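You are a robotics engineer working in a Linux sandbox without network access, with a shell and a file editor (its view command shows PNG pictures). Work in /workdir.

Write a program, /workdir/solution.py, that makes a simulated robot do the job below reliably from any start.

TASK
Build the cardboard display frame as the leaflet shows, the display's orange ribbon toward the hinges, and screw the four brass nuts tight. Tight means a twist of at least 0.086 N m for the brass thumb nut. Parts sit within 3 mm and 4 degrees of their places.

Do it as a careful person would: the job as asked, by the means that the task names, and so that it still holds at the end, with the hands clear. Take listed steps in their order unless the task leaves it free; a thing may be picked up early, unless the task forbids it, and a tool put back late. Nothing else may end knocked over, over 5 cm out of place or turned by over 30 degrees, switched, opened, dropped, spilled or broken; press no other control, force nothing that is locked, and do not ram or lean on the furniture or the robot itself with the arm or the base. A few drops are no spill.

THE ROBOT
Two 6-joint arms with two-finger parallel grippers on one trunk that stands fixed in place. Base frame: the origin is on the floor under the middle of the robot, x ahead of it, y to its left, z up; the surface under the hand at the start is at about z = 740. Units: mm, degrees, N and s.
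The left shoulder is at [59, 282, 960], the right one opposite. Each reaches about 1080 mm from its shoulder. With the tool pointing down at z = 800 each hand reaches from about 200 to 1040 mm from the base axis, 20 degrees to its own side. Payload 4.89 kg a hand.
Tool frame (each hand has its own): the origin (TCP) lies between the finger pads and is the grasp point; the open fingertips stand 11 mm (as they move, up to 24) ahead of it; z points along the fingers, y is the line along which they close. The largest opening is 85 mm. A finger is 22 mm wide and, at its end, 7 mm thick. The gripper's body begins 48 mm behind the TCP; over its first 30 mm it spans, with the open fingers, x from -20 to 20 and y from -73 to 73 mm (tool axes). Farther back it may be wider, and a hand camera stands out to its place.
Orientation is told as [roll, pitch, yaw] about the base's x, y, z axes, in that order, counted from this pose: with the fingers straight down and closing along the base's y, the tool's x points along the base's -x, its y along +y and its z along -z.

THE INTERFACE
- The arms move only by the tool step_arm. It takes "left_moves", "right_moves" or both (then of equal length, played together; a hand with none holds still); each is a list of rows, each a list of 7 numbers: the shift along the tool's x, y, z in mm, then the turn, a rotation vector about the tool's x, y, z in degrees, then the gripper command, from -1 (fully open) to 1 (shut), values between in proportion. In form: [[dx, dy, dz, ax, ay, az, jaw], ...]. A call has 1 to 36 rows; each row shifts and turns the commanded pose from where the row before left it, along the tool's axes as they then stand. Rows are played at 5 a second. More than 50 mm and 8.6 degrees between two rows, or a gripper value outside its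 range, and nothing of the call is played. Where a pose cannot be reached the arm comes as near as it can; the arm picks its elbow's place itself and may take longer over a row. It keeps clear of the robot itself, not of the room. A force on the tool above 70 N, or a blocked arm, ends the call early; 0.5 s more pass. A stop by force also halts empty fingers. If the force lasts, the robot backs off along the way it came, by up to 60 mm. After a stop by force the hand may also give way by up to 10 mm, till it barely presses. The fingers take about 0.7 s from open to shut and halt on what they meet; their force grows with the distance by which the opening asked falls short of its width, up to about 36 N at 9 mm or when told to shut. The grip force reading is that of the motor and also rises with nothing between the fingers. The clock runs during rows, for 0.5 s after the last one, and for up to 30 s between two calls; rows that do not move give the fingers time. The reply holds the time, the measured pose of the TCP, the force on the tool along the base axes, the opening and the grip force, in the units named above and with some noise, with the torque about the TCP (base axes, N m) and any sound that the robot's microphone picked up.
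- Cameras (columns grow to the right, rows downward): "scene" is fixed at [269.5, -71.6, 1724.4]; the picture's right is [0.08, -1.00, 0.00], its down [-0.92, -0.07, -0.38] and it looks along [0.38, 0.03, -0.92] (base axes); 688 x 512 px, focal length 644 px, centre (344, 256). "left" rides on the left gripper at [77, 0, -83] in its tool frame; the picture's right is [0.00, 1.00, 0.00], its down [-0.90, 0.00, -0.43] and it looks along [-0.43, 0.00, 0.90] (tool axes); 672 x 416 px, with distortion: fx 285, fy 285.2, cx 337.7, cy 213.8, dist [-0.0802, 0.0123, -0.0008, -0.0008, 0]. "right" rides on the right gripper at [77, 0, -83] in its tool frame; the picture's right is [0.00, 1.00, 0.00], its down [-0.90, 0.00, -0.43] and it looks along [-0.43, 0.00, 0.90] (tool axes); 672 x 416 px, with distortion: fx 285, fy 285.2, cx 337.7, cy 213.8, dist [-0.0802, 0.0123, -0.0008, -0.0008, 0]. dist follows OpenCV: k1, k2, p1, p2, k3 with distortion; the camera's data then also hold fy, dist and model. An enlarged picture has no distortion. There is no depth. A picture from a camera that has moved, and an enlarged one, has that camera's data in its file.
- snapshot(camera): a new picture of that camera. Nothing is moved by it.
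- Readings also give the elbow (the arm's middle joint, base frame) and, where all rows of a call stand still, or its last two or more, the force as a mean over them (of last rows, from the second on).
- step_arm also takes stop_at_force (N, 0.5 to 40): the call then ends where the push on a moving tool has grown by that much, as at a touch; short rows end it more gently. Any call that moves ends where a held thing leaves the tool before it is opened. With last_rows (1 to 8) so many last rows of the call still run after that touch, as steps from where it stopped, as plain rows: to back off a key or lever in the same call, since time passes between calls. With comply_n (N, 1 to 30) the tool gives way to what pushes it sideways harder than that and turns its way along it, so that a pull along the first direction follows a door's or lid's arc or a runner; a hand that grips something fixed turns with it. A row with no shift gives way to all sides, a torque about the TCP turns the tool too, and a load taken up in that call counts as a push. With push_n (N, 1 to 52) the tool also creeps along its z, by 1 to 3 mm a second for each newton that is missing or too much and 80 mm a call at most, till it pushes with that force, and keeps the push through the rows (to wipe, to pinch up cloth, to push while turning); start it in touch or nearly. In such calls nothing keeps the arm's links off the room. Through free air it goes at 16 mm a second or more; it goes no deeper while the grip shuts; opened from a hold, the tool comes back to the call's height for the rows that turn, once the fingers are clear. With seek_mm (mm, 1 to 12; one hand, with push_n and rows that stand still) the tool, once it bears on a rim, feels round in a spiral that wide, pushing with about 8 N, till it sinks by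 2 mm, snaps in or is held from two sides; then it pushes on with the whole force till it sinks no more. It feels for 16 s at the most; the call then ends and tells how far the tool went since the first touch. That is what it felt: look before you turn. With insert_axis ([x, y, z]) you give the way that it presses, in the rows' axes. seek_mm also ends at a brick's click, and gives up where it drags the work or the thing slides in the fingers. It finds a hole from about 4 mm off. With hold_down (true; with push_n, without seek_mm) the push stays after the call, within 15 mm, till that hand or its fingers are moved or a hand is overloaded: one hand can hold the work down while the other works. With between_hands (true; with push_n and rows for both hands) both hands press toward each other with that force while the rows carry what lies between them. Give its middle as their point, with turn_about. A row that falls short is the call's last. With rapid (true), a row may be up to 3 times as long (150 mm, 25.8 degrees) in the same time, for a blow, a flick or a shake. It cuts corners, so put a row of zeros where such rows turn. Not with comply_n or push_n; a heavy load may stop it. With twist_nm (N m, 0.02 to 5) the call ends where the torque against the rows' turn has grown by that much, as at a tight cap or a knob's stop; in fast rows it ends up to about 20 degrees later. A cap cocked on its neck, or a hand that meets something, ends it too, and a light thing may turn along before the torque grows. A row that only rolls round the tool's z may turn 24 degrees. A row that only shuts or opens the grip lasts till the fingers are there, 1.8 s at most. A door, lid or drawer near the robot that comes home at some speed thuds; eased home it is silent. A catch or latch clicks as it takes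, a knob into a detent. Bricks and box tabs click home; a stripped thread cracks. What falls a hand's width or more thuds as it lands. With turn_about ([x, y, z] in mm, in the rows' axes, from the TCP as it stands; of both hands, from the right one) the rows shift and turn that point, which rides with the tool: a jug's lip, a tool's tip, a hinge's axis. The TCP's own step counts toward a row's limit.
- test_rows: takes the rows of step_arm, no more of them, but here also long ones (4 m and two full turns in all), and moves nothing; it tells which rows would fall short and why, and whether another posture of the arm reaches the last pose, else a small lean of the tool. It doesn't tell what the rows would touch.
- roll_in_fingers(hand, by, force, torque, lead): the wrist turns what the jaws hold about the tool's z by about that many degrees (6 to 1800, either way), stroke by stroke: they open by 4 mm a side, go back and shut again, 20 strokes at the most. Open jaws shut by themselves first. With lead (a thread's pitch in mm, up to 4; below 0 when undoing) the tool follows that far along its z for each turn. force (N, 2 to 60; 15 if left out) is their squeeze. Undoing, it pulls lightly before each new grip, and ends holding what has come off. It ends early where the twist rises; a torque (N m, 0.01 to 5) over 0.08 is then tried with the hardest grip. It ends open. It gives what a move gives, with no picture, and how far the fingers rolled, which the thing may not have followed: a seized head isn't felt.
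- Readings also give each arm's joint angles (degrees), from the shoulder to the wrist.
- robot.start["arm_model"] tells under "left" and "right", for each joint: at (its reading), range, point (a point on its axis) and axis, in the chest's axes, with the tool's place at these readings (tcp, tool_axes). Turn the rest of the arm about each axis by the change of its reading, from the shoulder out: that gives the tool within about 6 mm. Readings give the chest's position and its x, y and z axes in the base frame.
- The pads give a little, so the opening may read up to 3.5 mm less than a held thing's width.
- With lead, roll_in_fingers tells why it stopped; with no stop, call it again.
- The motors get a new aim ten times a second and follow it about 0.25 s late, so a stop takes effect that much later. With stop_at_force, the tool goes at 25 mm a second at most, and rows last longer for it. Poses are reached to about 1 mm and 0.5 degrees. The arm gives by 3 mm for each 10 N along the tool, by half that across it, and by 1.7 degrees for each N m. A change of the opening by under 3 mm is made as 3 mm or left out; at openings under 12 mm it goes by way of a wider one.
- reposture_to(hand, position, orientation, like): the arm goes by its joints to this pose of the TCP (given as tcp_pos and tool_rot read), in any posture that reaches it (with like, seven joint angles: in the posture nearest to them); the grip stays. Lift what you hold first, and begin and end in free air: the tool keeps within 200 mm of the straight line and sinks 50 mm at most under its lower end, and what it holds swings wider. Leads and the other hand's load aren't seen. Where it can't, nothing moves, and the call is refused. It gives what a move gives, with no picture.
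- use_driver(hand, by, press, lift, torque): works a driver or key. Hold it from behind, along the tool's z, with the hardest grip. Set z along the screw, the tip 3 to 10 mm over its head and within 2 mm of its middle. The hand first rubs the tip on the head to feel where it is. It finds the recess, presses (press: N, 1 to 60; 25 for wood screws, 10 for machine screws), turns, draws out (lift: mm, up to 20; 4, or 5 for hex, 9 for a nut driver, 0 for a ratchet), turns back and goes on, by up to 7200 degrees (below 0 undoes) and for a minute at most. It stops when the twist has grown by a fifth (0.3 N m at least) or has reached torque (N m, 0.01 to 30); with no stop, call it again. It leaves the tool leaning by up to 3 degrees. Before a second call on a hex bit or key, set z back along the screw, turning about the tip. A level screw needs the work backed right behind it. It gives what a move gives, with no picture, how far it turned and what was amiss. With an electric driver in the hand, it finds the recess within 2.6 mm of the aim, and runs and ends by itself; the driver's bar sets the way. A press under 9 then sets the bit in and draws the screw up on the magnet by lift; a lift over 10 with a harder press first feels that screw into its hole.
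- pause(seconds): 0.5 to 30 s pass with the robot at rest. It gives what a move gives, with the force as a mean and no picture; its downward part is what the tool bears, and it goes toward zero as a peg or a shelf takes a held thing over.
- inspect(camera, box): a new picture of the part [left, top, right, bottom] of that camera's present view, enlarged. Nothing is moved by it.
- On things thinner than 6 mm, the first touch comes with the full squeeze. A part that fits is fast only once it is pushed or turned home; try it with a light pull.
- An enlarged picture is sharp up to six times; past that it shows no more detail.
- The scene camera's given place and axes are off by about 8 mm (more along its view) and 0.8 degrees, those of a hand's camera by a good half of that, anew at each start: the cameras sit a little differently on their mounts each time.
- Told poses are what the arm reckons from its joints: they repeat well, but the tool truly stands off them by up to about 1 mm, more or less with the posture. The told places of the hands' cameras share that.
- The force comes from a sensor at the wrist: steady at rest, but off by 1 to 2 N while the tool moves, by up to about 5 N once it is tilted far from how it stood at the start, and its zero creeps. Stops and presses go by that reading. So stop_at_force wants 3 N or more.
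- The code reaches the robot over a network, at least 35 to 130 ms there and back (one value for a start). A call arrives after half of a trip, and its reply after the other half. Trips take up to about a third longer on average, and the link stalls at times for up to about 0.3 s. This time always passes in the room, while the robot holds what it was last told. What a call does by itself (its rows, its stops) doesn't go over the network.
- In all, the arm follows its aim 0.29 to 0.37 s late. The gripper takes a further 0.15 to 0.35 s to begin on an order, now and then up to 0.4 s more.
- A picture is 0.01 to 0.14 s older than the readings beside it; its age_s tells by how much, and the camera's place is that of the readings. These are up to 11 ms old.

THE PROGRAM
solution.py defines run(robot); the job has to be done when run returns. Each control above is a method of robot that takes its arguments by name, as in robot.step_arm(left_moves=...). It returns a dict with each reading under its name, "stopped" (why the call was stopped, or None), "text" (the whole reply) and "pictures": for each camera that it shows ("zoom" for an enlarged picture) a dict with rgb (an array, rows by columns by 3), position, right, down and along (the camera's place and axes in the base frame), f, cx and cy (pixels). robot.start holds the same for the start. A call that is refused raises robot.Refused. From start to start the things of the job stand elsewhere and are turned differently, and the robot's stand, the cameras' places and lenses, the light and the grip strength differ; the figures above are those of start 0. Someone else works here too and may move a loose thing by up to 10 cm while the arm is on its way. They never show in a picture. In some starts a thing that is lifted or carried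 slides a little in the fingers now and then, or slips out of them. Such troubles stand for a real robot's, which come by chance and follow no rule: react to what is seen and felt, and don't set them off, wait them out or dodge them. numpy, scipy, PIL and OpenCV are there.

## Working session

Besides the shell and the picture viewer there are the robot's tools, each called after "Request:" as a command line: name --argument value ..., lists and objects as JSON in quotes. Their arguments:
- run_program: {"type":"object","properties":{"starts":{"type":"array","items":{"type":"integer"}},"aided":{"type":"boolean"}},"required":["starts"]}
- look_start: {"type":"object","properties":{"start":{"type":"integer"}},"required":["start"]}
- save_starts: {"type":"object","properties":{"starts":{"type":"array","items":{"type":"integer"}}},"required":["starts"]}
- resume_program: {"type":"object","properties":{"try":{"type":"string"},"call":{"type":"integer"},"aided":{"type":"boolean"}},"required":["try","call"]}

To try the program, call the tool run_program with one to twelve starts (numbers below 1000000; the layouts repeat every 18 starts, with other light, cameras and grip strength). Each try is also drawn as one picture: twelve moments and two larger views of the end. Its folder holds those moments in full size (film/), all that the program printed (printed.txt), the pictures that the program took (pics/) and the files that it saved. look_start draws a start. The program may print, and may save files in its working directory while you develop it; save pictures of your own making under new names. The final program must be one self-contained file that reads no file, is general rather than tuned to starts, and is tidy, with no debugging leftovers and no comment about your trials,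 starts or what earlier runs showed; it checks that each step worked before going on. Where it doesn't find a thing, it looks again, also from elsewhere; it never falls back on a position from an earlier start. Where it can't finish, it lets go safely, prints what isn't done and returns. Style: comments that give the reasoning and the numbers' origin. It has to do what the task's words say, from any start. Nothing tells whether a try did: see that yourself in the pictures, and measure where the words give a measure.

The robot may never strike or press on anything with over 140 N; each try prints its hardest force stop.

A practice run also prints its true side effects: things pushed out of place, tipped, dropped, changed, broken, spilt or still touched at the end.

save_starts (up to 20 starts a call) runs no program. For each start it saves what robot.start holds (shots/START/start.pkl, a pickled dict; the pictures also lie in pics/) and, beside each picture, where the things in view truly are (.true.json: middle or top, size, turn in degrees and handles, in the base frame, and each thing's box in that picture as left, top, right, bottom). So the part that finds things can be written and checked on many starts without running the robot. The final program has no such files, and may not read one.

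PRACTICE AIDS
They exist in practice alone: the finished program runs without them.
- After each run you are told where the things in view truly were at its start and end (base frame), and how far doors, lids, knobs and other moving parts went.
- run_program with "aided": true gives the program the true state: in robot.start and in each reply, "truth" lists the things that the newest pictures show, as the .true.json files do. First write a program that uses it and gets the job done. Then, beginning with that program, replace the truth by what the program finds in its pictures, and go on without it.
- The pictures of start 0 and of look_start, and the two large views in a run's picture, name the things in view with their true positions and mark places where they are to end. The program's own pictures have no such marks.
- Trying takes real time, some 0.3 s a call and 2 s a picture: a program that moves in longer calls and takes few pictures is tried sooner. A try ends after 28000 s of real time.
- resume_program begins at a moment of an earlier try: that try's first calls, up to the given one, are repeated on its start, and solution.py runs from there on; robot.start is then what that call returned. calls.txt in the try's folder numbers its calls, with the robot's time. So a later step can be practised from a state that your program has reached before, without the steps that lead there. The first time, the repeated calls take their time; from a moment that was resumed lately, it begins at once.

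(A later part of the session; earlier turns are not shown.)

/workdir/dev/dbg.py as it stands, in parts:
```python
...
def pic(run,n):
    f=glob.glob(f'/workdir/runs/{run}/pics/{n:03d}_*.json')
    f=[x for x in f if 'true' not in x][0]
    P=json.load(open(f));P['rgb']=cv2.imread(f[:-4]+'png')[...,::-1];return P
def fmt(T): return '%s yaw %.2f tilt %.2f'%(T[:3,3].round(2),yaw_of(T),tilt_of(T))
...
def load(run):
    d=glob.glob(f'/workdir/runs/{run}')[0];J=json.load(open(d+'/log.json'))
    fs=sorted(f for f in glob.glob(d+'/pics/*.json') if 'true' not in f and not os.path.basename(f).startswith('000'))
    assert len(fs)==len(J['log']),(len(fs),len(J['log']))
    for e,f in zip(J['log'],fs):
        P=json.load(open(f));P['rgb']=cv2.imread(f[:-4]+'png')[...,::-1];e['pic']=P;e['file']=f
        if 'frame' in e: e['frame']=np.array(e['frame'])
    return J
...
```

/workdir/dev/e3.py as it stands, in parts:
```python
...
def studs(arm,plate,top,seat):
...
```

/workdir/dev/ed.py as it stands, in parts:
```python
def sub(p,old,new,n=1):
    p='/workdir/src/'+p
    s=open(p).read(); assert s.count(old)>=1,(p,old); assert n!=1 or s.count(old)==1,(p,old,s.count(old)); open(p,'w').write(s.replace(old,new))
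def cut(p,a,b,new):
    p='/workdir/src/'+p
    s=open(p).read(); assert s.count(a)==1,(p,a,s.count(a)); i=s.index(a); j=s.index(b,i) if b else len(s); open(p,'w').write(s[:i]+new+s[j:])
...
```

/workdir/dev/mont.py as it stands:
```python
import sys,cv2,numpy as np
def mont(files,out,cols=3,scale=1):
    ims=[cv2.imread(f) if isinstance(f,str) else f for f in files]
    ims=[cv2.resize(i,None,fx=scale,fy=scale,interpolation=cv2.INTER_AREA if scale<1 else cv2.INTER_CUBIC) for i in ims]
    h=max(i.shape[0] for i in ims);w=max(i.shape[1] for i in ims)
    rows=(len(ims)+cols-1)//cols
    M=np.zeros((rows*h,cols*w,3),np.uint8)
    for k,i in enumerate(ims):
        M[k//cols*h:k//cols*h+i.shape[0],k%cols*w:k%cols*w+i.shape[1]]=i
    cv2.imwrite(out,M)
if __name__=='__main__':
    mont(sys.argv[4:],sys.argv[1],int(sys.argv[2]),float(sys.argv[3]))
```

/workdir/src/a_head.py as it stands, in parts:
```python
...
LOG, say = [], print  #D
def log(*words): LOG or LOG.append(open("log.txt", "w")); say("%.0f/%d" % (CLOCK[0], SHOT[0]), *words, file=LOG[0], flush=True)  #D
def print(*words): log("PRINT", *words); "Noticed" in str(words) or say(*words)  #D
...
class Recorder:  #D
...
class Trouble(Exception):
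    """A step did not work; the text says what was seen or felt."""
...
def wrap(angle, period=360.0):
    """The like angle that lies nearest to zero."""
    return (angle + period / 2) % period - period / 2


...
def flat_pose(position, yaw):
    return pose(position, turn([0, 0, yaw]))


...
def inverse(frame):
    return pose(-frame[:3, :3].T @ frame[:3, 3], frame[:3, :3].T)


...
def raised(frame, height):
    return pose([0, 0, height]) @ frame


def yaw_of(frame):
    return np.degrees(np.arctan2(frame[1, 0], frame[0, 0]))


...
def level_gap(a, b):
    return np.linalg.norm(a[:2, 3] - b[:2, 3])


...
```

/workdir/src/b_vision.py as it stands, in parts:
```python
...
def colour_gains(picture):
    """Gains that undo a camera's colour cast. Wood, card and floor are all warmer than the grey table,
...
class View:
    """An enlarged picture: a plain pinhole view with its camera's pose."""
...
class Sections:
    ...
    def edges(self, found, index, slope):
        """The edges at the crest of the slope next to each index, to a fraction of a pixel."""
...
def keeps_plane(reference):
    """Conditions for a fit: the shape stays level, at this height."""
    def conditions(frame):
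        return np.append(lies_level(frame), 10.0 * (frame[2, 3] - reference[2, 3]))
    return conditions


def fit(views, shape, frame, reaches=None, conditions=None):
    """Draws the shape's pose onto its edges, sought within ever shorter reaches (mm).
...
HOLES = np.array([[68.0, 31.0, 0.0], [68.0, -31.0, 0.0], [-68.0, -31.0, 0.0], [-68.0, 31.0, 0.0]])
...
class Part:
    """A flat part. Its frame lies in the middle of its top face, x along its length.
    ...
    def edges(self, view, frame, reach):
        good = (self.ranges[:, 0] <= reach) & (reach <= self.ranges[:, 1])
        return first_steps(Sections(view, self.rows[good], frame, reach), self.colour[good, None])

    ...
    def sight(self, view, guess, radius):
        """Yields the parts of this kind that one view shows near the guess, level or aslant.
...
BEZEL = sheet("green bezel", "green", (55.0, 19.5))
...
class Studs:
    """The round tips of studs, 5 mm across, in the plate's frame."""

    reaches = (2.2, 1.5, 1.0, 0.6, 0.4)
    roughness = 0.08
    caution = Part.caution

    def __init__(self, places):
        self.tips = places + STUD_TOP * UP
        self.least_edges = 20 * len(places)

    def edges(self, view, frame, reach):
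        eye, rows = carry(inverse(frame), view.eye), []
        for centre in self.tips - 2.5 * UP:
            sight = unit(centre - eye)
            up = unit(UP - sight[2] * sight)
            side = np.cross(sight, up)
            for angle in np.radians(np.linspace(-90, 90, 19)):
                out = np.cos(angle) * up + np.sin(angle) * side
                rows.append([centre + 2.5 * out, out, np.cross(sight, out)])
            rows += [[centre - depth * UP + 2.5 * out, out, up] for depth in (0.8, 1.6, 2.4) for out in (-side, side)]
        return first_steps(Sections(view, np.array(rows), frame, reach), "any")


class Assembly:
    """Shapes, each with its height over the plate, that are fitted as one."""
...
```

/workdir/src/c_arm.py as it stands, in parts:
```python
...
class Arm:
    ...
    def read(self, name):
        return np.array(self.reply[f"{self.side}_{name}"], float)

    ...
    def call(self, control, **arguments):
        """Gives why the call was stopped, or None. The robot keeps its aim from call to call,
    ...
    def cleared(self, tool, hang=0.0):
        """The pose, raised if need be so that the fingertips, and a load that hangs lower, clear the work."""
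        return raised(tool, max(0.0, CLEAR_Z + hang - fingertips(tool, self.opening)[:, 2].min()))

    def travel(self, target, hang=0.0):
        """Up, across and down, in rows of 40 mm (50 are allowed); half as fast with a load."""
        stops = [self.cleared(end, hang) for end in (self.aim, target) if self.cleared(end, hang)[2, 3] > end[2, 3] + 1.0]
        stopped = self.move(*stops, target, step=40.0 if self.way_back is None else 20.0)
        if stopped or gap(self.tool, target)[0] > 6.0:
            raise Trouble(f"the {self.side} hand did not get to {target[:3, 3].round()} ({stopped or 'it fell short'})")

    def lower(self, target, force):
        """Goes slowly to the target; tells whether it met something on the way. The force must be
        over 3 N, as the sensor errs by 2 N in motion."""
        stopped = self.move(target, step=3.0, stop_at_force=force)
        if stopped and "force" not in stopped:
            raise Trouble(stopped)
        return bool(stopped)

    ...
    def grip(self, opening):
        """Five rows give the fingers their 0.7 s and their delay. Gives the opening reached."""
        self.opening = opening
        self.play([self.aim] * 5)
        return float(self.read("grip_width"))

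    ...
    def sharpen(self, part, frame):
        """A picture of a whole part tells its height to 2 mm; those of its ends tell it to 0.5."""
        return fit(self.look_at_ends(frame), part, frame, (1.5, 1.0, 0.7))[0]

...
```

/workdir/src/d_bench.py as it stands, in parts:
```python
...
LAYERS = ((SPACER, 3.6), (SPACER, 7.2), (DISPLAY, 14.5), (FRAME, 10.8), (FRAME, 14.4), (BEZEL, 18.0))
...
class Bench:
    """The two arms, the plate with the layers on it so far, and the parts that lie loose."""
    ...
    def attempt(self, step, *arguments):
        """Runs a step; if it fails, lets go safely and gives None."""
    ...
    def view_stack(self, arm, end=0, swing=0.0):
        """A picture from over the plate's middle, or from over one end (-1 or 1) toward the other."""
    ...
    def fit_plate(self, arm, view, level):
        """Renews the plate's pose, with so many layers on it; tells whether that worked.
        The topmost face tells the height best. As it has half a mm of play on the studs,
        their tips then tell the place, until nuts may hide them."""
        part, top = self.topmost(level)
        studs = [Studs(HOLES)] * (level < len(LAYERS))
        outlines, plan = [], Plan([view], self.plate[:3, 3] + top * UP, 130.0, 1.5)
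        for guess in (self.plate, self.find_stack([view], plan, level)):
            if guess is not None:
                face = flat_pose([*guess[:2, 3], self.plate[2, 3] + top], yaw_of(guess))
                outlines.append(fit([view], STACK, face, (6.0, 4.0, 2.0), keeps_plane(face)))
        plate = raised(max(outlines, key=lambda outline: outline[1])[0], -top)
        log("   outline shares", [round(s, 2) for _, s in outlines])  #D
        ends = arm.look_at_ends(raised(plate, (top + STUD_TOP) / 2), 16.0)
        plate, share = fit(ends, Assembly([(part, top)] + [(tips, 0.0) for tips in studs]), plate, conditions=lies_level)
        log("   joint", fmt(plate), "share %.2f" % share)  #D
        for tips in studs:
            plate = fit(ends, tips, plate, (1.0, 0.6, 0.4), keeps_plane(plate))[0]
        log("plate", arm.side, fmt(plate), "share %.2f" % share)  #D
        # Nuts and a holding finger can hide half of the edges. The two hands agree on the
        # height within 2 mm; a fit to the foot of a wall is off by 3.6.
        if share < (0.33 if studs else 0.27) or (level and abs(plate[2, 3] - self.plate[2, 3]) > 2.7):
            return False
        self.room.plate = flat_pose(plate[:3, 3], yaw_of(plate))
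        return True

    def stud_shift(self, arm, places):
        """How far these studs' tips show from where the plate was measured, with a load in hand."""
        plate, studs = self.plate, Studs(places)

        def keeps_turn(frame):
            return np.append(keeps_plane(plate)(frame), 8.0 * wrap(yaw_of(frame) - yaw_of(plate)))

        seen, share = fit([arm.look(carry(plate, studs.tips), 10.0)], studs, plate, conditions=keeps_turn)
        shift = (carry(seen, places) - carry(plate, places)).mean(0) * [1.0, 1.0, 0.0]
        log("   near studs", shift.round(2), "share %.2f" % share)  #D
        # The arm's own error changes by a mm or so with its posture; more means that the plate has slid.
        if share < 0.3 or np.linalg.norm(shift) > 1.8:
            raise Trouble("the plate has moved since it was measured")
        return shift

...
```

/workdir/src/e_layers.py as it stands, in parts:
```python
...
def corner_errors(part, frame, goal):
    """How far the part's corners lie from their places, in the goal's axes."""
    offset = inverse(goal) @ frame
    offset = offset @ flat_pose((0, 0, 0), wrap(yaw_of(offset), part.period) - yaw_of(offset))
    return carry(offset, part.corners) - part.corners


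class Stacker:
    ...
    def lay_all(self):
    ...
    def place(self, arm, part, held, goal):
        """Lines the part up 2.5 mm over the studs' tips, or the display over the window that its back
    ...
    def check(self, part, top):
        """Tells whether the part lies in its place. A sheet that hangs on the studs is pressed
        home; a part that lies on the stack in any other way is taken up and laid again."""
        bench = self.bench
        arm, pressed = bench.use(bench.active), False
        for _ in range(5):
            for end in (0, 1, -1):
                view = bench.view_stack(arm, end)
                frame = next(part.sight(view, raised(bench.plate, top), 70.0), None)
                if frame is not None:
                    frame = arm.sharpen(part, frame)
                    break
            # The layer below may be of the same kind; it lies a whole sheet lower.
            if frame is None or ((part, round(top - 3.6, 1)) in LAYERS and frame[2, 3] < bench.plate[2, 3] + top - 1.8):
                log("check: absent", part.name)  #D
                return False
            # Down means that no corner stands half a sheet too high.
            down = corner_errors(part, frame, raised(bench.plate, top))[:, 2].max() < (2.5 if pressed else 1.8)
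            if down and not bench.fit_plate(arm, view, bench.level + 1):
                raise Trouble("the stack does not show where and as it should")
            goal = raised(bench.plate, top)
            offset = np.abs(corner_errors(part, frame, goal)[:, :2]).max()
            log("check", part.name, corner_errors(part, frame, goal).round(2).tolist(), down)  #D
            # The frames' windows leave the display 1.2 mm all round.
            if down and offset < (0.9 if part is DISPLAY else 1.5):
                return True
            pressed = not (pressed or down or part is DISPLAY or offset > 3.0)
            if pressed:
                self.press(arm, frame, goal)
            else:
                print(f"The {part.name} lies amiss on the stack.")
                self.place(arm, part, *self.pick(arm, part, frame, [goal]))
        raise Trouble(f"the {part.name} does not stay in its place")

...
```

```bash
cd /workdir; cat runs/053_start1012/printed.txt; wc -l runs/053_start1012/calls.txt; tail -80 runs/053_start1012/calls.txt | cut -c1-200; cat dev/res.py dev/ed.py dev/sum.sh dev/build.py
```

```text
Noticed: the left hand did not get to [637. -83. 817.] (stopped in row 5 (left hand): the held thing left the tool; the commanded pose is now the measured one).
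Noticed: the right hand did not get to [635. -82. 817.] (stopped in row 13 (right hand): the held thing left the tool; the commanded pose is now the measured one).
Noticed: the stack does not show where and as it should.
Noticed: the stack does not show where and as it should.
Noticed: the stack does not show where and as it should.
Noticed: the stack does not show where and as it should.
Noticed: the stack does not show where and as it should.
Noticed: the stack does not show where and as it should.
Noticed: the stack does not show where and as it should.
Noticed: the stack does not show where and as it should.
Noticed: the stack does not show where and as it should.
Not done: lay the green bezel, screw 4 of the nuts tight.
422 runs/053_start1012/calls.txt
343 392.8 s step_arm
344 393.7 s step_arm
345 394.6 s step_arm
346 395.7 s pause
347 395.7 s inspect
348 395.9 s inspect
349 396.0 s inspect
350 396.4 s inspect
351 396.4 s inspect
352 398.1 s step_arm
353 399.1 s step_arm
354 400.8 s step_arm
355 401.7 s step_arm
356 402.6 s step_arm
357 403.6 s pause
358 403.7 s inspect
359 403.9 s inspect
360 403.9 s inspect
361 404.3 s inspect
362 404.3 s inspect
363 406.1 s step_arm
364 407.0 s step_arm
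365 408.7 s step_arm
366 409.6 s step_arm
367 410.5 s step_arm
368 411.6 s pause
369 411.6 s inspect
370 411.9 s inspect
371 411.9 s inspect
372 412.3 s inspect
373 412.3 s inspect
374 414.1 s step_arm
375 415.0 s step_arm
376 416.7 s step_arm
377 417.6 s step_arm
378 418.5 s step_arm
379 419.5 s pause
380 419.6 s inspect
381 419.8 s inspect
382 419.9 s inspect
383 420.2 s inspect
384 420.3 s inspect
385 422.0 s step_arm
386 422.9 s step_arm
387 424.6 s step_arm
388 425.6 s step_arm
389 426.6 s step_arm
390 427.6 s pause
391 427.6 s inspect
392 427.8 s inspect
393 427.9 s inspect
394 428.2 s inspect
395 428.3 s inspect
396 430.0 s step_arm
397 430.9 s step_arm
398 432.6 s step_arm
399 433.5 s step_arm
400 434.4 s step_arm
401 435.4 s pause
402 435.5 s inspect
403 435.7 s inspect
404 435.8 s inspect
405 436.1 s inspect
406 436.1 s inspect
407 437.9 s step_arm
408 438.8 s step_arm
409 440.5 s step_arm
410 441.4 s step_arm
411 442.3 s step_arm
412 443.3 s pause
413 443.4 s inspect
414 443.6 s inspect
415 443.6 s inspect
416 444.0 s inspect
417 444.0 s inspect
418 445.8 s step_arm
419 446.7 s step_arm
420 448.4 s step_arm
421 449.3 s step_arm
422 452.4 s step_arm
"""usage: res.py run [exp.py] -> solution.py that resumes the nut phase of that run; prints the call number"""
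import sys,pickle,glob,numpy as np
d=glob.glob(f'/workdir/runs/{sys.argv[1]}')[0]
S=pickle.load(open(d+'/state.pkl','rb'))
def conv(x):
    if isinstance(x,dict): return {k:conv(v) for k,v in x.items() if k not in('rgb','text','truth')}
    if isinstance(x,np.ndarray): return x.tolist()
    if isinstance(x,(list,tuple)): return [conv(v) for v in x]
    if isinstance(x,np.generic): return x.item()
    return x
src=''.join(open(f).read() for f in sorted(glob.glob('/workdir/src/[a-z]_*.py'))).replace('def run(robot):','def full_run(robot):')
import cv2
G={};exec(src,G)
S['gains']={c:G['colour_gains']({'rgb':cv2.imread(f'{d}/pics/000_{c}.png')[...,::-1]}) for c in ('left','right')}
src+='\nSTATE='+repr(conv(S))+'''
class Shim:
    def __init__(s,robot):
        s._r=robot;s.start=dict(STATE['start'])
        s.start['pictures']={c:dict(p,rgb=np.full((512,688,3) if c=='scene' else (416,672,3),128,np.uint8)) for c,p in STATE['pics'].items()}
    def __getattr__(s,k): return getattr(s._r,k)
def resumed(robot):
    bench=Bench(Shim(robot));rep=robot.pause(seconds=0.5)
    for a,c in zip(bench.arms,STATE['corr']):
        a.reply=rep;a.aim=a.tool;a.opening=float(np.clip(a.read('grip_width'),0,85));a.correction=np.array(c);a.gains=np.array(STATE['gains'][a.side],np.float32)
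    bench.room.plate=np.array(STATE['plate']);bench.room.ground=np.array(STATE['ground'],np.float32);bench.level=6
    return bench
def run(robot):
    bench=resumed(robot);f=Fastener(bench);f.fasten_all()
    for arm in bench.arms: bench.attempt(bench.park,arm)
    log("end");print("tight",f.tight)
'''
if len(sys.argv)>2: src+=open(sys.argv[2]).read()
compile(src,'solution.py','exec');open('/workdir/solution.py','w').write(src)
L=[l.split() for l in open(d+'/calls.txt') if l[0].isdigit()]
print(S['t'],[l for l in L if abs(float(l[1])-S['t'])<2])
def sub(p,old,new,n=1):
    p='/workdir/src/'+p
    s=open(p).read(); assert s.count(old)>=1,(p,old); assert n!=1 or s.count(old)==1,(p,old,s.count(old)); open(p,'w').write(s.replace(old,new))
def cut(p,a,b,new):
    p='/workdir/src/'+p
    s=open(p).read(); assert s.count(a)==1,(p,a,s.count(a)); i=s.index(a); j=s.index(b,i) if b else len(s); open(p,'w').write(s[:i]+new+s[j:])
A,B,C,D,E,F='a_head.py b_vision.py c_arm.py d_bench.py e_layers.py f_nuts.py'.split()
#!/bin/bash
# usage: sum.sh run-prefix
for d in /workdir/runs/$1*; do echo "== $(basename $d)"; grep "PRINT\|SOUND\|lay anew\|lowered: touched True short [3-9]\|lowered: touched True short [1-9][0-9]\|rolled: 360\|sunk [-01]" $d/log.txt | cut -c1-${2:-130}; done
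"""usage: build.py [final]  -> solution.py (final: without the #D lines)"""
import sys,glob
src=''.join(open(f).read() for f in sorted(glob.glob('/workdir/src/[a-z]_*.py')))
if 'final' in sys.argv: src=''.join(l for l in src.splitlines(True) if not l.rstrip().endswith('#D'))
compile(src,'solution.py','exec')
open('/workdir/solution.py','w').write(src);print(len(src.splitlines()),'lines')
```

```bash
cd /workdir; cat dev/replay.py dev/reg.sh dev/exp.py; ls runs | sed 's/_.*//' | sort | uniq -c | tail -15; nproc
```

```text
"""usage: replay.py run [gain] : re-runs the present sources on a recorded try; log goes to /tmp/replay/log.txt"""
exec(open('/workdir/dev/dbg.py').read())
class Diverged(BaseException): pass
class Replay:
    replaying=True
    class Refused(Exception): pass
    def __init__(s,run,gain=1.0,stop=None):
        s.dir=glob.glob(f'/workdir/runs/{run}')[0];s.rec=[];s.gain=gain;s.stop=stop
        with open(s.dir+'/replies.pkl','rb') as f:
            try:
                while 1: s.rec.append(pickle.load(f))
            except EOFError: pass
        s.files=sorted(glob.glob(s.dir+'/pics/*_zoom.png'),key=lambda f:int(os.path.basename(f).split('_')[0]))
        s.start=s.rec[0][2]
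        for c,p in s.start['pictures'].items(): p["rgb"]=np.minimum(cv2.imread(f"{s.dir}/pics/000_{c}.png")[...,::-1]*gain,255).astype(np.uint8)
        s.i=1;s.k=0;s.last=s.start
    def __getattr__(s,name):
        def call(**a):
            if name=='inspect':
                while s.i<len(s.rec) and s.rec[s.i][0]!='inspect': s.i+=1
                if s.i>=len(s.rec) or s.k==s.stop: raise Diverged('end')
                _,b,r=s.rec[s.i];s.i+=1
                if b['camera']!=a['camera'] or np.abs(np.array(b['box'])-a['box']).max()>40: raise Diverged(f'shot {s.k+1}: {a} vs {b}')
                rgb=cv2.imread(s.files[s.k])[...,::-1];s.k+=1
                rgb=np.minimum(rgb*s.gain,255).astype(np.uint8)
                return dict(r,pictures={'zoom':dict(r['pictures']['zoom'],rgb=rgb)})
            j=s.i
            while j<len(s.rec) and s.rec[j][0] not in (name,'inspect'): j+=1
            if j<len(s.rec) and s.rec[j][0]==name:
                s.i=j+1;s.last=s.rec[j][2]
                return s.last
            return dict(s.last,stopped=None)
        return call
def replay(name,gain=1.0,stop=None):
    os.makedirs('/tmp/replay',exist_ok=True);os.chdir('/tmp/replay')
    R=Replay(name,gain,stop);SHOT[0]=0;LOG.clear()
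    try: run(R)
    except Diverged as e: say('diverged',e,'at shot',R.k,'of',len(R.files))
    os.chdir('/workdir')
if __name__=='__main__':
    t=time.time();replay(sys.argv[1],np.array(eval(sys.argv[2]),float) if len(sys.argv)>2 else 1.0);say('took %.0f s'%(time.time()-t))
#!/bin/bash
# replay the given runs; one line each
for r in "$@"; do
  o=$(python dev/replay.py $r ${GAIN:-1.0} 2>&1 | tr '\n' ' ' | sed "s/{[^}]*}//g" | cut -c1-150)
  echo "$r: $o | min plate $(grep ' plate [lr]' /tmp/replay/log.txt | awk '{print $NF}' | sort -n | head -2 | tr '\n' ' ')| $(grep -c Noticed /tmp/replay/log.txt) noticed $(grep Noticed /tmp/replay/log.txt | head -2 | cut -c1-70 | tr '\n' ' ')"
done
"""usage: exp.py file.py -> solution.py = library (without run) + experiment"""
import sys,glob
src=''.join(open(f).read() for f in sorted(glob.glob('/workdir/src/[a-z]_*.py')))
src=src.replace('def run(robot):','def full_run(robot):')+'\n\n'+open(sys.argv[1]).read()
compile(src,'solution.py','exec');open('/workdir/solution.py','w').write(src)
      1 039
      1 040
      1 041
      1 042
      1 043
     12 044
     12 045
     12 046
     12 047
     12 048
      1 049
      1 050
      1 051
      1 052
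     12 053
2
```

View /workdir/runs/053_start1012/pics/454_zoom.png

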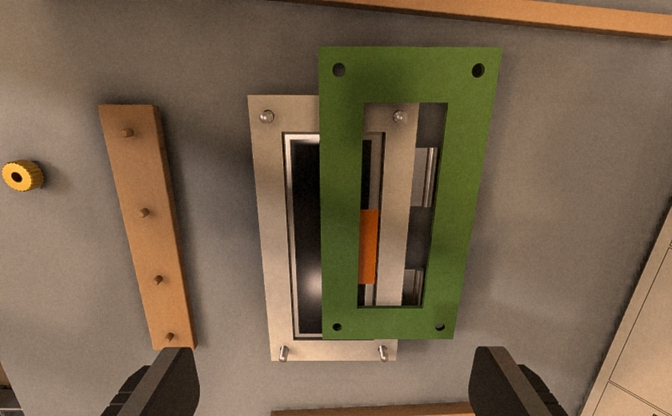

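```bash
cd /workdir; cat > /tmp/e.py <<'EOF'
exec(open('/workdir/dev/ed.py').read())
sub(D,'''        studs = [Studs(HOLES)] * (level < len(LAYERS))
''','''        studs = [Studs(HOLES)] * (self.level < len(LAYERS))
''')
sub(D,'''            plate = fit(ends, tips, plate, (1.0, 0.6, 0.4), keeps_plane(plate))[0]
''','''            plate, tips_share = fit(ends, tips, plate, (1.0, 0.6, 0.4), keeps_plane(plate))
            log("   tips share %.2f" % tips_share, level)  #D
''')
EOF
python /tmp/e.py; python dev/build.py; for r in 048_start501 048_start505 048_start509 048_start511 048_start512 048_start513; do python dev/replay.py $r 2>&1 | tail -2 | cut -c1-150| tr '\n' ' '; echo; grep "tips share" /tmp/replay/log.txt | awk '{printf "%s(%s) ", $4,$5}'; echo;  grep " plate [lr]" /tmp/replay/log.txt | awk '{printf "%s ", $NF}'; echo; done
```

```text
1860 lines
The frame is built and its four nuts are tight. took 89 s 
0.97(0) 0.92(1) 0.76(1) 0.85(2) 0.89(2) 0.94(3) 0.95(3) 0.85(4) 0.93(4) 0.87(5) 0.85(5) 0.93(6) 
0.83 0.83 0.75 0.87 0.87 0.69 0.68 0.83 0.88 0.77 0.78 0.78 0.86 0.78 0.80 0.77 0.73 0.64 0.62 0.58 0.56 0.56 0.56 0.56 0.51 0.52 0.52 0.51 
The frame is built and its four nuts are tight. took 110 s 
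0.90(0) 0.91(1) 0.95(1) 0.95(2) 0.95(2) 0.82(2) 0.89(3) 0.89(3) 0.84(4) 0.95(4) 0.94(5) 0.94(5) 0.91(6) 
0.85 0.83 0.85 0.90 0.89 0.71 0.67 0.64 0.69 0.74 0.79 0.79 0.83 0.85 0.77 0.70 0.57 0.62 0.59 0.54 0.57 0.57 0.51 0.47 0.47 0.47 0.47 
The frame is built and its four nuts are tight. took 114 s 
0.83(0) 0.79(1) 0.69(1) 0.77(1) 0.83(2) 0.83(2) 0.98(3) 0.94(3) 0.94(4) 0.89(4) 0.94(5) 0.89(5) 0.90(6) 
0.71 0.78 0.71 0.66 0.62 0.63 0.72 0.71 0.78 0.85 0.88 0.85 0.72 0.80 0.80 0.74 0.68 0.67 0.62 0.63 0.65 0.62 0.58 0.58 0.58 0.57 0.56 0.50 0.48 0.48 0.50 
The frame is built and its four nuts are tight. took 79 s 
0.94(0) 0.84(1) 0.85(1) 0.85(2) 0.86(2) 0.89(3) 0.94(3) 0.92(4) 0.89(4) 0.88(5) 0.91(5) 0.92(6) 
0.85 0.74 0.71 0.79 0.80 0.70 0.72 0.77 0.78 0.69 0.65 0.71 0.82 0.76 0.70 0.62 0.61 0.59 0.58 0.55 0.55 0.54 0.50 0.51 0.49 0.51 
The frame is built and its four nuts are tight. took 87 s 
0.89(0) 0.83(1) 0.82(1) 0.76(2) 0.77(2) 0.78(3) 0.80(3) 0.82(4) 0.64(4) 0.75(5) 0.92(5) 0.82(6) 
0.75 0.82 0.81 0.68 0.68 0.59 0.61 0.77 0.69 0.83 0.86 0.81 0.80 0.70 0.71 0.69 0.58 0.59 0.55 0.58 0.58 0.58 0.54 0.50 0.50 0.51 0.49 
Still running in the background as job /tmp/bash_jobs.1000/b8a0d6a6130a (pid 14010).
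```

```bash
cd /workdir; cat dev/dbg.py; cat dev/t12.py; cat /tmp/bash_jobs.1000/b8a0d6a6130a/stdout | tail -3
```

```text
import sys,json,pickle,time,glob,os
sys.path.insert(0,'/workdir/dev')
from mont import mont
for _f in sorted(glob.glob('/workdir/src/[a-z]_*.py')): exec(compile(open(_f).read(),_f,'exec'))
np.set_printoptions(suppress=True,linewidth=200)
def pic(run,n):
    f=glob.glob(f'/workdir/runs/{run}/pics/{n:03d}_*.json')
    f=[x for x in f if 'true' not in x][0]
    P=json.load(open(f));P['rgb']=cv2.imread(f[:-4]+'png')[...,::-1];return P
def fmt(T): return '%s yaw %.2f tilt %.2f'%(T[:3,3].round(2),yaw_of(T),tilt_of(T))
def draw(v,part=None,frame=None,reach=1.2,s=1.5,gain=1.0):
    im=cv2.resize(np.clip(v.rgb[...,::-1]*gain,0,255).astype(np.uint8),None,fx=s,fy=s,interpolation=cv2.INTER_CUBIC)
    if part is not None:
        e=part.edges(v,frame,reach)
        dots(im,v.project(carry(frame,e.points)),(255,0,0),s)
        dots(im,e.pixels,(0,255,255),s)
    return im
def dots(im,px,col,s,r=1.2):
    for p in np.reshape(px,(-1,2)):
        if np.all(np.abs(p)<5000): cv2.circle(im,tuple(np.rint(((p+.5)*s-.5)*16).astype(int).tolist()),int(r*16),col,-1,cv2.LINE_AA,4)
def load(run):
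    d=glob.glob(f'/workdir/runs/{run}')[0];J=json.load(open(d+'/log.json'))
    fs=sorted(f for f in glob.glob(d+'/pics/*.json') if 'true' not in f and not os.path.basename(f).startswith('000'))
    assert len(fs)==len(J['log']),(len(fs),len(J['log']))
    for e,f in zip(J['log'],fs):
        P=json.load(open(f));P['rgb']=cv2.imread(f[:-4]+'png')[...,::-1];e['pic']=P;e['file']=f
        if 'frame' in e: e['frame']=np.array(e['frame'])
    return J
DATA=[18,19,20,21,23,27,28,29,30,32,33,35]
CORR={int(k):nudge(np.array(v)) for k,v in json.load(open('/workdir/dev/corr.json')).items()}
def shot(run,k):
    """k-th enlarged picture of a run (the number in the log), from 1"""
    d=glob.glob(f'/workdir/runs/{run}')[0]
    fs=sorted((f for f in glob.glob(d+'/pics/*_zoom.json')),key=lambda f:int(os.path.basename(f).split('_')[0]))
    f=fs[k-1];P=json.load(open(f));P['rgb']=cv2.imread(f[:-4]+'png')[...,::-1];P['file']=f
    if os.path.exists(d+'/poses.txt'):
        for l in open(d+'/poses.txt'):
            w=l.split()
            if int(w[0])==k: P['position']=[float(x) for x in w[1:]]
    return P
class Fake:
    Refused=Exception
    def __init__(s,run):
        S=pickle.load(open(glob.glob(f'/workdir/runs/{run}')[0]+'/state.pkl','rb'));s.S=S
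        s.start=dict(S['start']);s.start['pictures']={c:dict(p,rgb=np.zeros((512,688,3) if c=='scene' else (416,672,3),np.uint8)) for c,p in S['pics'].items()}
def arms_of(run):
    r=Fake(run);A=[Arm(r,'left'),Arm(r,'right')]
    for a,c in zip(A,r.S['corr']): a.correction=c
    return A
import re
def corr(run,side):
    for l in open(glob.glob(f'/workdir/runs/{run}')[0]+'/log.txt'):
        if 'calibrated '+side in l:
            m=re.findall(r'\[([^\]]*)\]',l); c=nudge(np.array([float(x) for x in (m[0]+' '+m[1]).split()]))
    return c
exec(open('/workdir/dev/dbg.py').read())
run='047_start415'
def V(run,k,side):
    f=f'/workdir/runs/{run}/pics/000_{side}.json'; P=json.load(open(f)); P['rgb']=cv2.imread(f[:-4]+'png')[...,::-1]
    return View(shot(run,k),colour_gains(P),corr(run,side))
ims=[]
for ks in ((242,244),(271,273),(919,921)):
    vs=[V(run,k,'right') for k in ks]
    mid=np.array([545.2,-32.5,748.5]) if ks[0]<900 else np.array([544.9,-32.7,746.4])
    nut,share=NUT.find_pose(vs,mid)
    print(ks,fmt(nut),share)
    for v in vs: ims.append(draw(v,NUT,nut,0.7,0.8))
print([i.shape for i in ims])
h=max(i.shape[0] for i in ims); w=max(i.shape[1] for i in ims)
ims=[np.pad(i,((0,h-i.shape[0]),(0,w-i.shape[1]),(0,0))) for i in ims]
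cv2.imwrite('view/t12.png',np.vstack([np.hstack(ims[0::2]),np.hstack(ims[1::2])]))
The frame is built and its four nuts are tight. took 87 s 
0.89(0) 0.83(1) 0.82(1) 0.76(2) 0.77(2) 0.78(3) 0.80(3) 0.82(4) 0.64(4) 0.75(5) 0.92(5) 0.82(6) 
0.75 0.82 0.81 0.68 0.68 0.59 0.61 0.77 0.69 0.83 0.86 0.81 0.80 0.70 0.71 0.69 0.58 0.59 0.55 0.58 0.58 0.58 0.54 0.50 0.50 0.51 0.49 
```

```bash
cd /workdir; cat > dev/t17.py <<'EOF'
exec(open('/workdir/dev/dbg.py').read())
run='053_start1012'
def V(n,side='right'):
    f=f'/workdir/runs/{run}/pics/000_{side}.json'; P=json.load(open(f)); P['rgb']=cv2.imread(f[:-4]+'png')[...,::-1]
    return View(pic(run,n),colour_gains(P))
os.chdir('/tmp')
w=V(454);e=[V(455),V(456)]
fr=next(BEZEL.sight(w,flat_pose([645,-45,764],-10),70))
fr=fit(e,BEZEL,fr,(1.5,1,.7))[0];say(fmt(fr))
plate=raised(fr,-18)
p,s=fit(e,Assembly([(BEZEL,18.0),(Studs(HOLES),0.0)]),plate,conditions=lies_level);say('joint',s)
say('tips',fit(e,Studs(HOLES),p,(1.0,.6,.4),keeps_plane(p))[1])
EOF
python dev/t17.py
```

```text
[630.93 -31.94 768.45] yaw 136.22 tilt 0.37
joint 0.6961538461538461
tips 0.28
```

```bash
cd /workdir; cat runs/04[4-8]_*/log.txt | grep "near studs" | awk '{print $NF}' | sort -n | awk '{a[NR]=$1} END{print NR; for(i=1;i<=25;i++) printf "%s ", a[i]; print ""; print a[int(NR/2)]}'; grep -h "near studs" runs/04[4-8]_*/log.txt | awk '$NF<0.55' | head -20; grep -l "plate has moved" runs/04[4-8]_*/log.txt; cat runs/04[4-8]_*/log.txt | grep "PRINT" | sed 's/^[0-9/]* //; s/\[[^]]*\]//; s/row [0-9]*//; s/[0-9.]* mm//' | cut -c1-120 | sort | uniq -c | sort -rn
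```

```text
601
0.62 0.64 0.64 0.66 0.66 0.68 0.68 0.68 0.68 0.68 0.68 0.68 0.68 0.70 0.72 0.72 0.72 0.72 0.72 0.74 0.74 0.74 0.74 0.74 0.74 
1.00
     60 PRINT The frame is built and its four nuts are tight.
     29 PRINT Noticed: no nut lies where one seemed to be.
     12 PRINT Noticed: the nut is no longer where it was seen.
     11 PRINT Noticed: the right hand did not get to  (stopped in  (right hand): the held thing left the tool; the commanded pos
     10 PRINT Noticed: the left hand cannot get a view of .
      7 PRINT Noticed: the left hand did not get to  (stopped in  (left hand): the held thing left the tool; the commanded pose 
      7 PRINT Noticed: stopped in  (left hand): the held thing left the tool; the commanded pose is now the measured one.
      4 PRINT The display is not to be seen; it may lie under another part.
      4 PRINT Noticed: the display is no longer where it was seen.
      2 PRINT The green bezel lies in the way.
      2 PRINT The display lies amiss on the stack.
      1 PRINT The green bezel lies amiss on the stack.
      1 PRINT The brown spacer lies amiss on the stack.
      1 PRINT Noticed: the stack does not show where and as it should.
      1 PRINT Noticed: the right hand cannot get a view of .
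      1 PRINT Noticed: the display does not go down into its place.
      1 PRINT Noticed: stopped in  (right hand): the held thing left the tool; the commanded pose is now the measured one.
```

```bash
cd /workdir; cat > /tmp/e.py <<'EOF'
exec(open('/workdir/dev/ed.py').read())
sub(B,'''    roughness = 0.08
    caution = Part.caution
''','''    roughness = 0.08
    caution = Part.caution
    # An empty hole's rim and shade pass for up to a third of a tip's edges.
    least_share = 0.45
''')
sub(D,'''            plate, tips_share = fit(ends, tips, plate, (1.0, 0.6, 0.4), keeps_plane(plate))
            log("   tips share %.2f" % tips_share, level)  #D
''','''            plate, tips_share = fit(ends, tips, plate, (1.0, 0.6, 0.4), keeps_plane(plate))
            log("   tips share %.2f" % tips_share, level)  #D
            if tips_share < tips.least_share:
                return False
''')
sub(D,"if share < 0.3 or np.linalg.norm(shift) > 1.8:","if share < studs.least_share or np.linalg.norm(shift) > 1.8:")
cut(E,'''        for _ in range(5):
            for end in (0, 1, -1):''','''            goal = raised(bench.plate, top)
            offset =''','''        # Each new look is from another side, which moves the hand's shadow and the glare.
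        for swing in (0.0, 15.0, -15.0, 30.0, -30.0):
            for end in (0, 1, -1):
                view = bench.view_stack(arm, end, swing)
                frame = next(part.sight(view, raised(bench.plate, top), 70.0), None)
                if frame is not None:
                    frame = arm.sharpen(part, frame)
                    break
            # The layer below may be of the same kind; it lies a whole sheet lower.
            if frame is None or ((part, round(top - 3.6, 1)) in LAYERS and frame[2, 3] < bench.plate[2, 3] + top - 1.8):
                log("check: absent", part.name)  #D
                return False
            errors = corner_errors(part, frame, raised(bench.plate, top))
            # Down means that no corner stands half a sheet too high.
            down = errors[:, 2].max() < (2.5 if pressed else 1.8)
            # A sheet can also lie flat beside the studs, but only 15 mm or more from its place.
            if down and not bench.fit_plate(arm, view, bench.level + 1) and np.abs(errors[:, :2]).max() < 10.0:
                continue
''')
sub(E,'''raise Trouble(f"the {part.name} does not stay in its place")''','''raise Trouble(f"the {part.name} does not show in its place")''')
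EOF
python /tmp/e.py; python dev/build.py; python dev/names.py | grep -v "unused local"; sed -n '/def check(self/,/def press/p' src/e_layers.py
```

```text
1867 lines
unused globals {'run'}
max line 138
    def check(self, part, top):
        """Tells whether the part lies in its place. A sheet that hangs on the studs is pressed
        home; a part that lies on the stack in any other way is taken up and laid again."""
        bench = self.bench
        arm, pressed = bench.use(bench.active), False
        # Each new look is from another side, which moves the hand's shadow and the glare.
        for swing in (0.0, 15.0, -15.0, 30.0, -30.0):
            for end in (0, 1, -1):
                view = bench.view_stack(arm, end, swing)
                frame = next(part.sight(view, raised(bench.plate, top), 70.0), None)
                if frame is not None:
                    frame = arm.sharpen(part, frame)
                    break
            # The layer below may be of the same kind; it lies a whole sheet lower.
            if frame is None or ((part, round(top - 3.6, 1)) in LAYERS and frame[2, 3] < bench.plate[2, 3] + top - 1.8):
                log("check: absent", part.name)  #D
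                return False
            errors = corner_errors(part, frame, raised(bench.plate, top))
            # Down means that no corner stands half a sheet too high.
            down = errors[:, 2].max() < (2.5 if pressed else 1.8)
            # A sheet can also lie flat beside the studs, but only 15 mm or more from its place.
            if down and not bench.fit_plate(arm, view, bench.level + 1) and np.abs(errors[:, :2]).max() < 10.0:
                continue
            goal = raised(bench.plate, top)
            offset = np.abs(corner_errors(part, frame, goal)[:, :2]).max()
            log("check", part.name, corner_errors(part, frame, goal).round(2).tolist(), down)  #D
            # The frames' windows leave the display 1.2 mm all round.
            if down and offset < (0.9 if part is DISPLAY else 1.5):
                return True
            pressed = not (pressed or down or part is DISPLAY or offset > 3.0)
            if pressed:
                self.press(arm, frame, goal)
            else:
                print(f"The {part.name} lies amiss on the stack.")
                self.place(arm, part, *self.pick(arm, part, frame, [goal]))
        raise Trouble(f"the {part.name} does not show in its place")

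    def press(self, arm, frame, goal):
```

```bash
cd /workdir; cat > dev/x_drop.py <<'EOF'
class Dropper(Stacker):
    def __init__(self, bench, rng):
        super().__init__(bench); self.rng, self.dropped = rng, set()
    def check_studs(self, arm, part, held, goal):
        level = self.bench.level
        if level not in self.dropped:
            self.dropped.add(level)
            over = arm.cleared(goal @ inverse(held), hang=8.0)
            d = self.rng.uniform(0, 110)
            path = arm.path(arm.cleared(arm.aim, 8.0), over, 2.0)
            stop = min(path, key=lambda p: abs(level_gap(p, over) - d))
            arm.travel(stop, hang=8.0)
            rel = inverse(self.bench.plate) @ arm.tool @ held
            log("PRINT DROP", part.name, rel[:3, 3].round(), "yaw %.0f" % wrap(yaw_of(rel), part.period))
            arm.way_back = None
            arm.grip(min(85, 2 * part.half[1] + 7))
            arm.call("pause", seconds=1.0)
            raise Trouble("test drop")
        return super().check_studs(arm, part, held, goal)

def run(robot):
    rng = np.random.default_rng(int(np.asarray(robot.start["pictures"]["scene"]["rgb"], np.int64).sum()))
    robot = Recorder(robot)
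    bench = Bench(robot)
    if all(any(bench.attempt(bench.calibrate, arm) for _ in range(4)) for arm in bench.arms):
        Dropper(bench, rng).lay_all()
    for arm in bench.arms:
        bench.attempt(bench.park, arm)
    print("level", bench.level)
EOF
python dev/exp.py dev/x_drop.py
```

```text
(no output)
```

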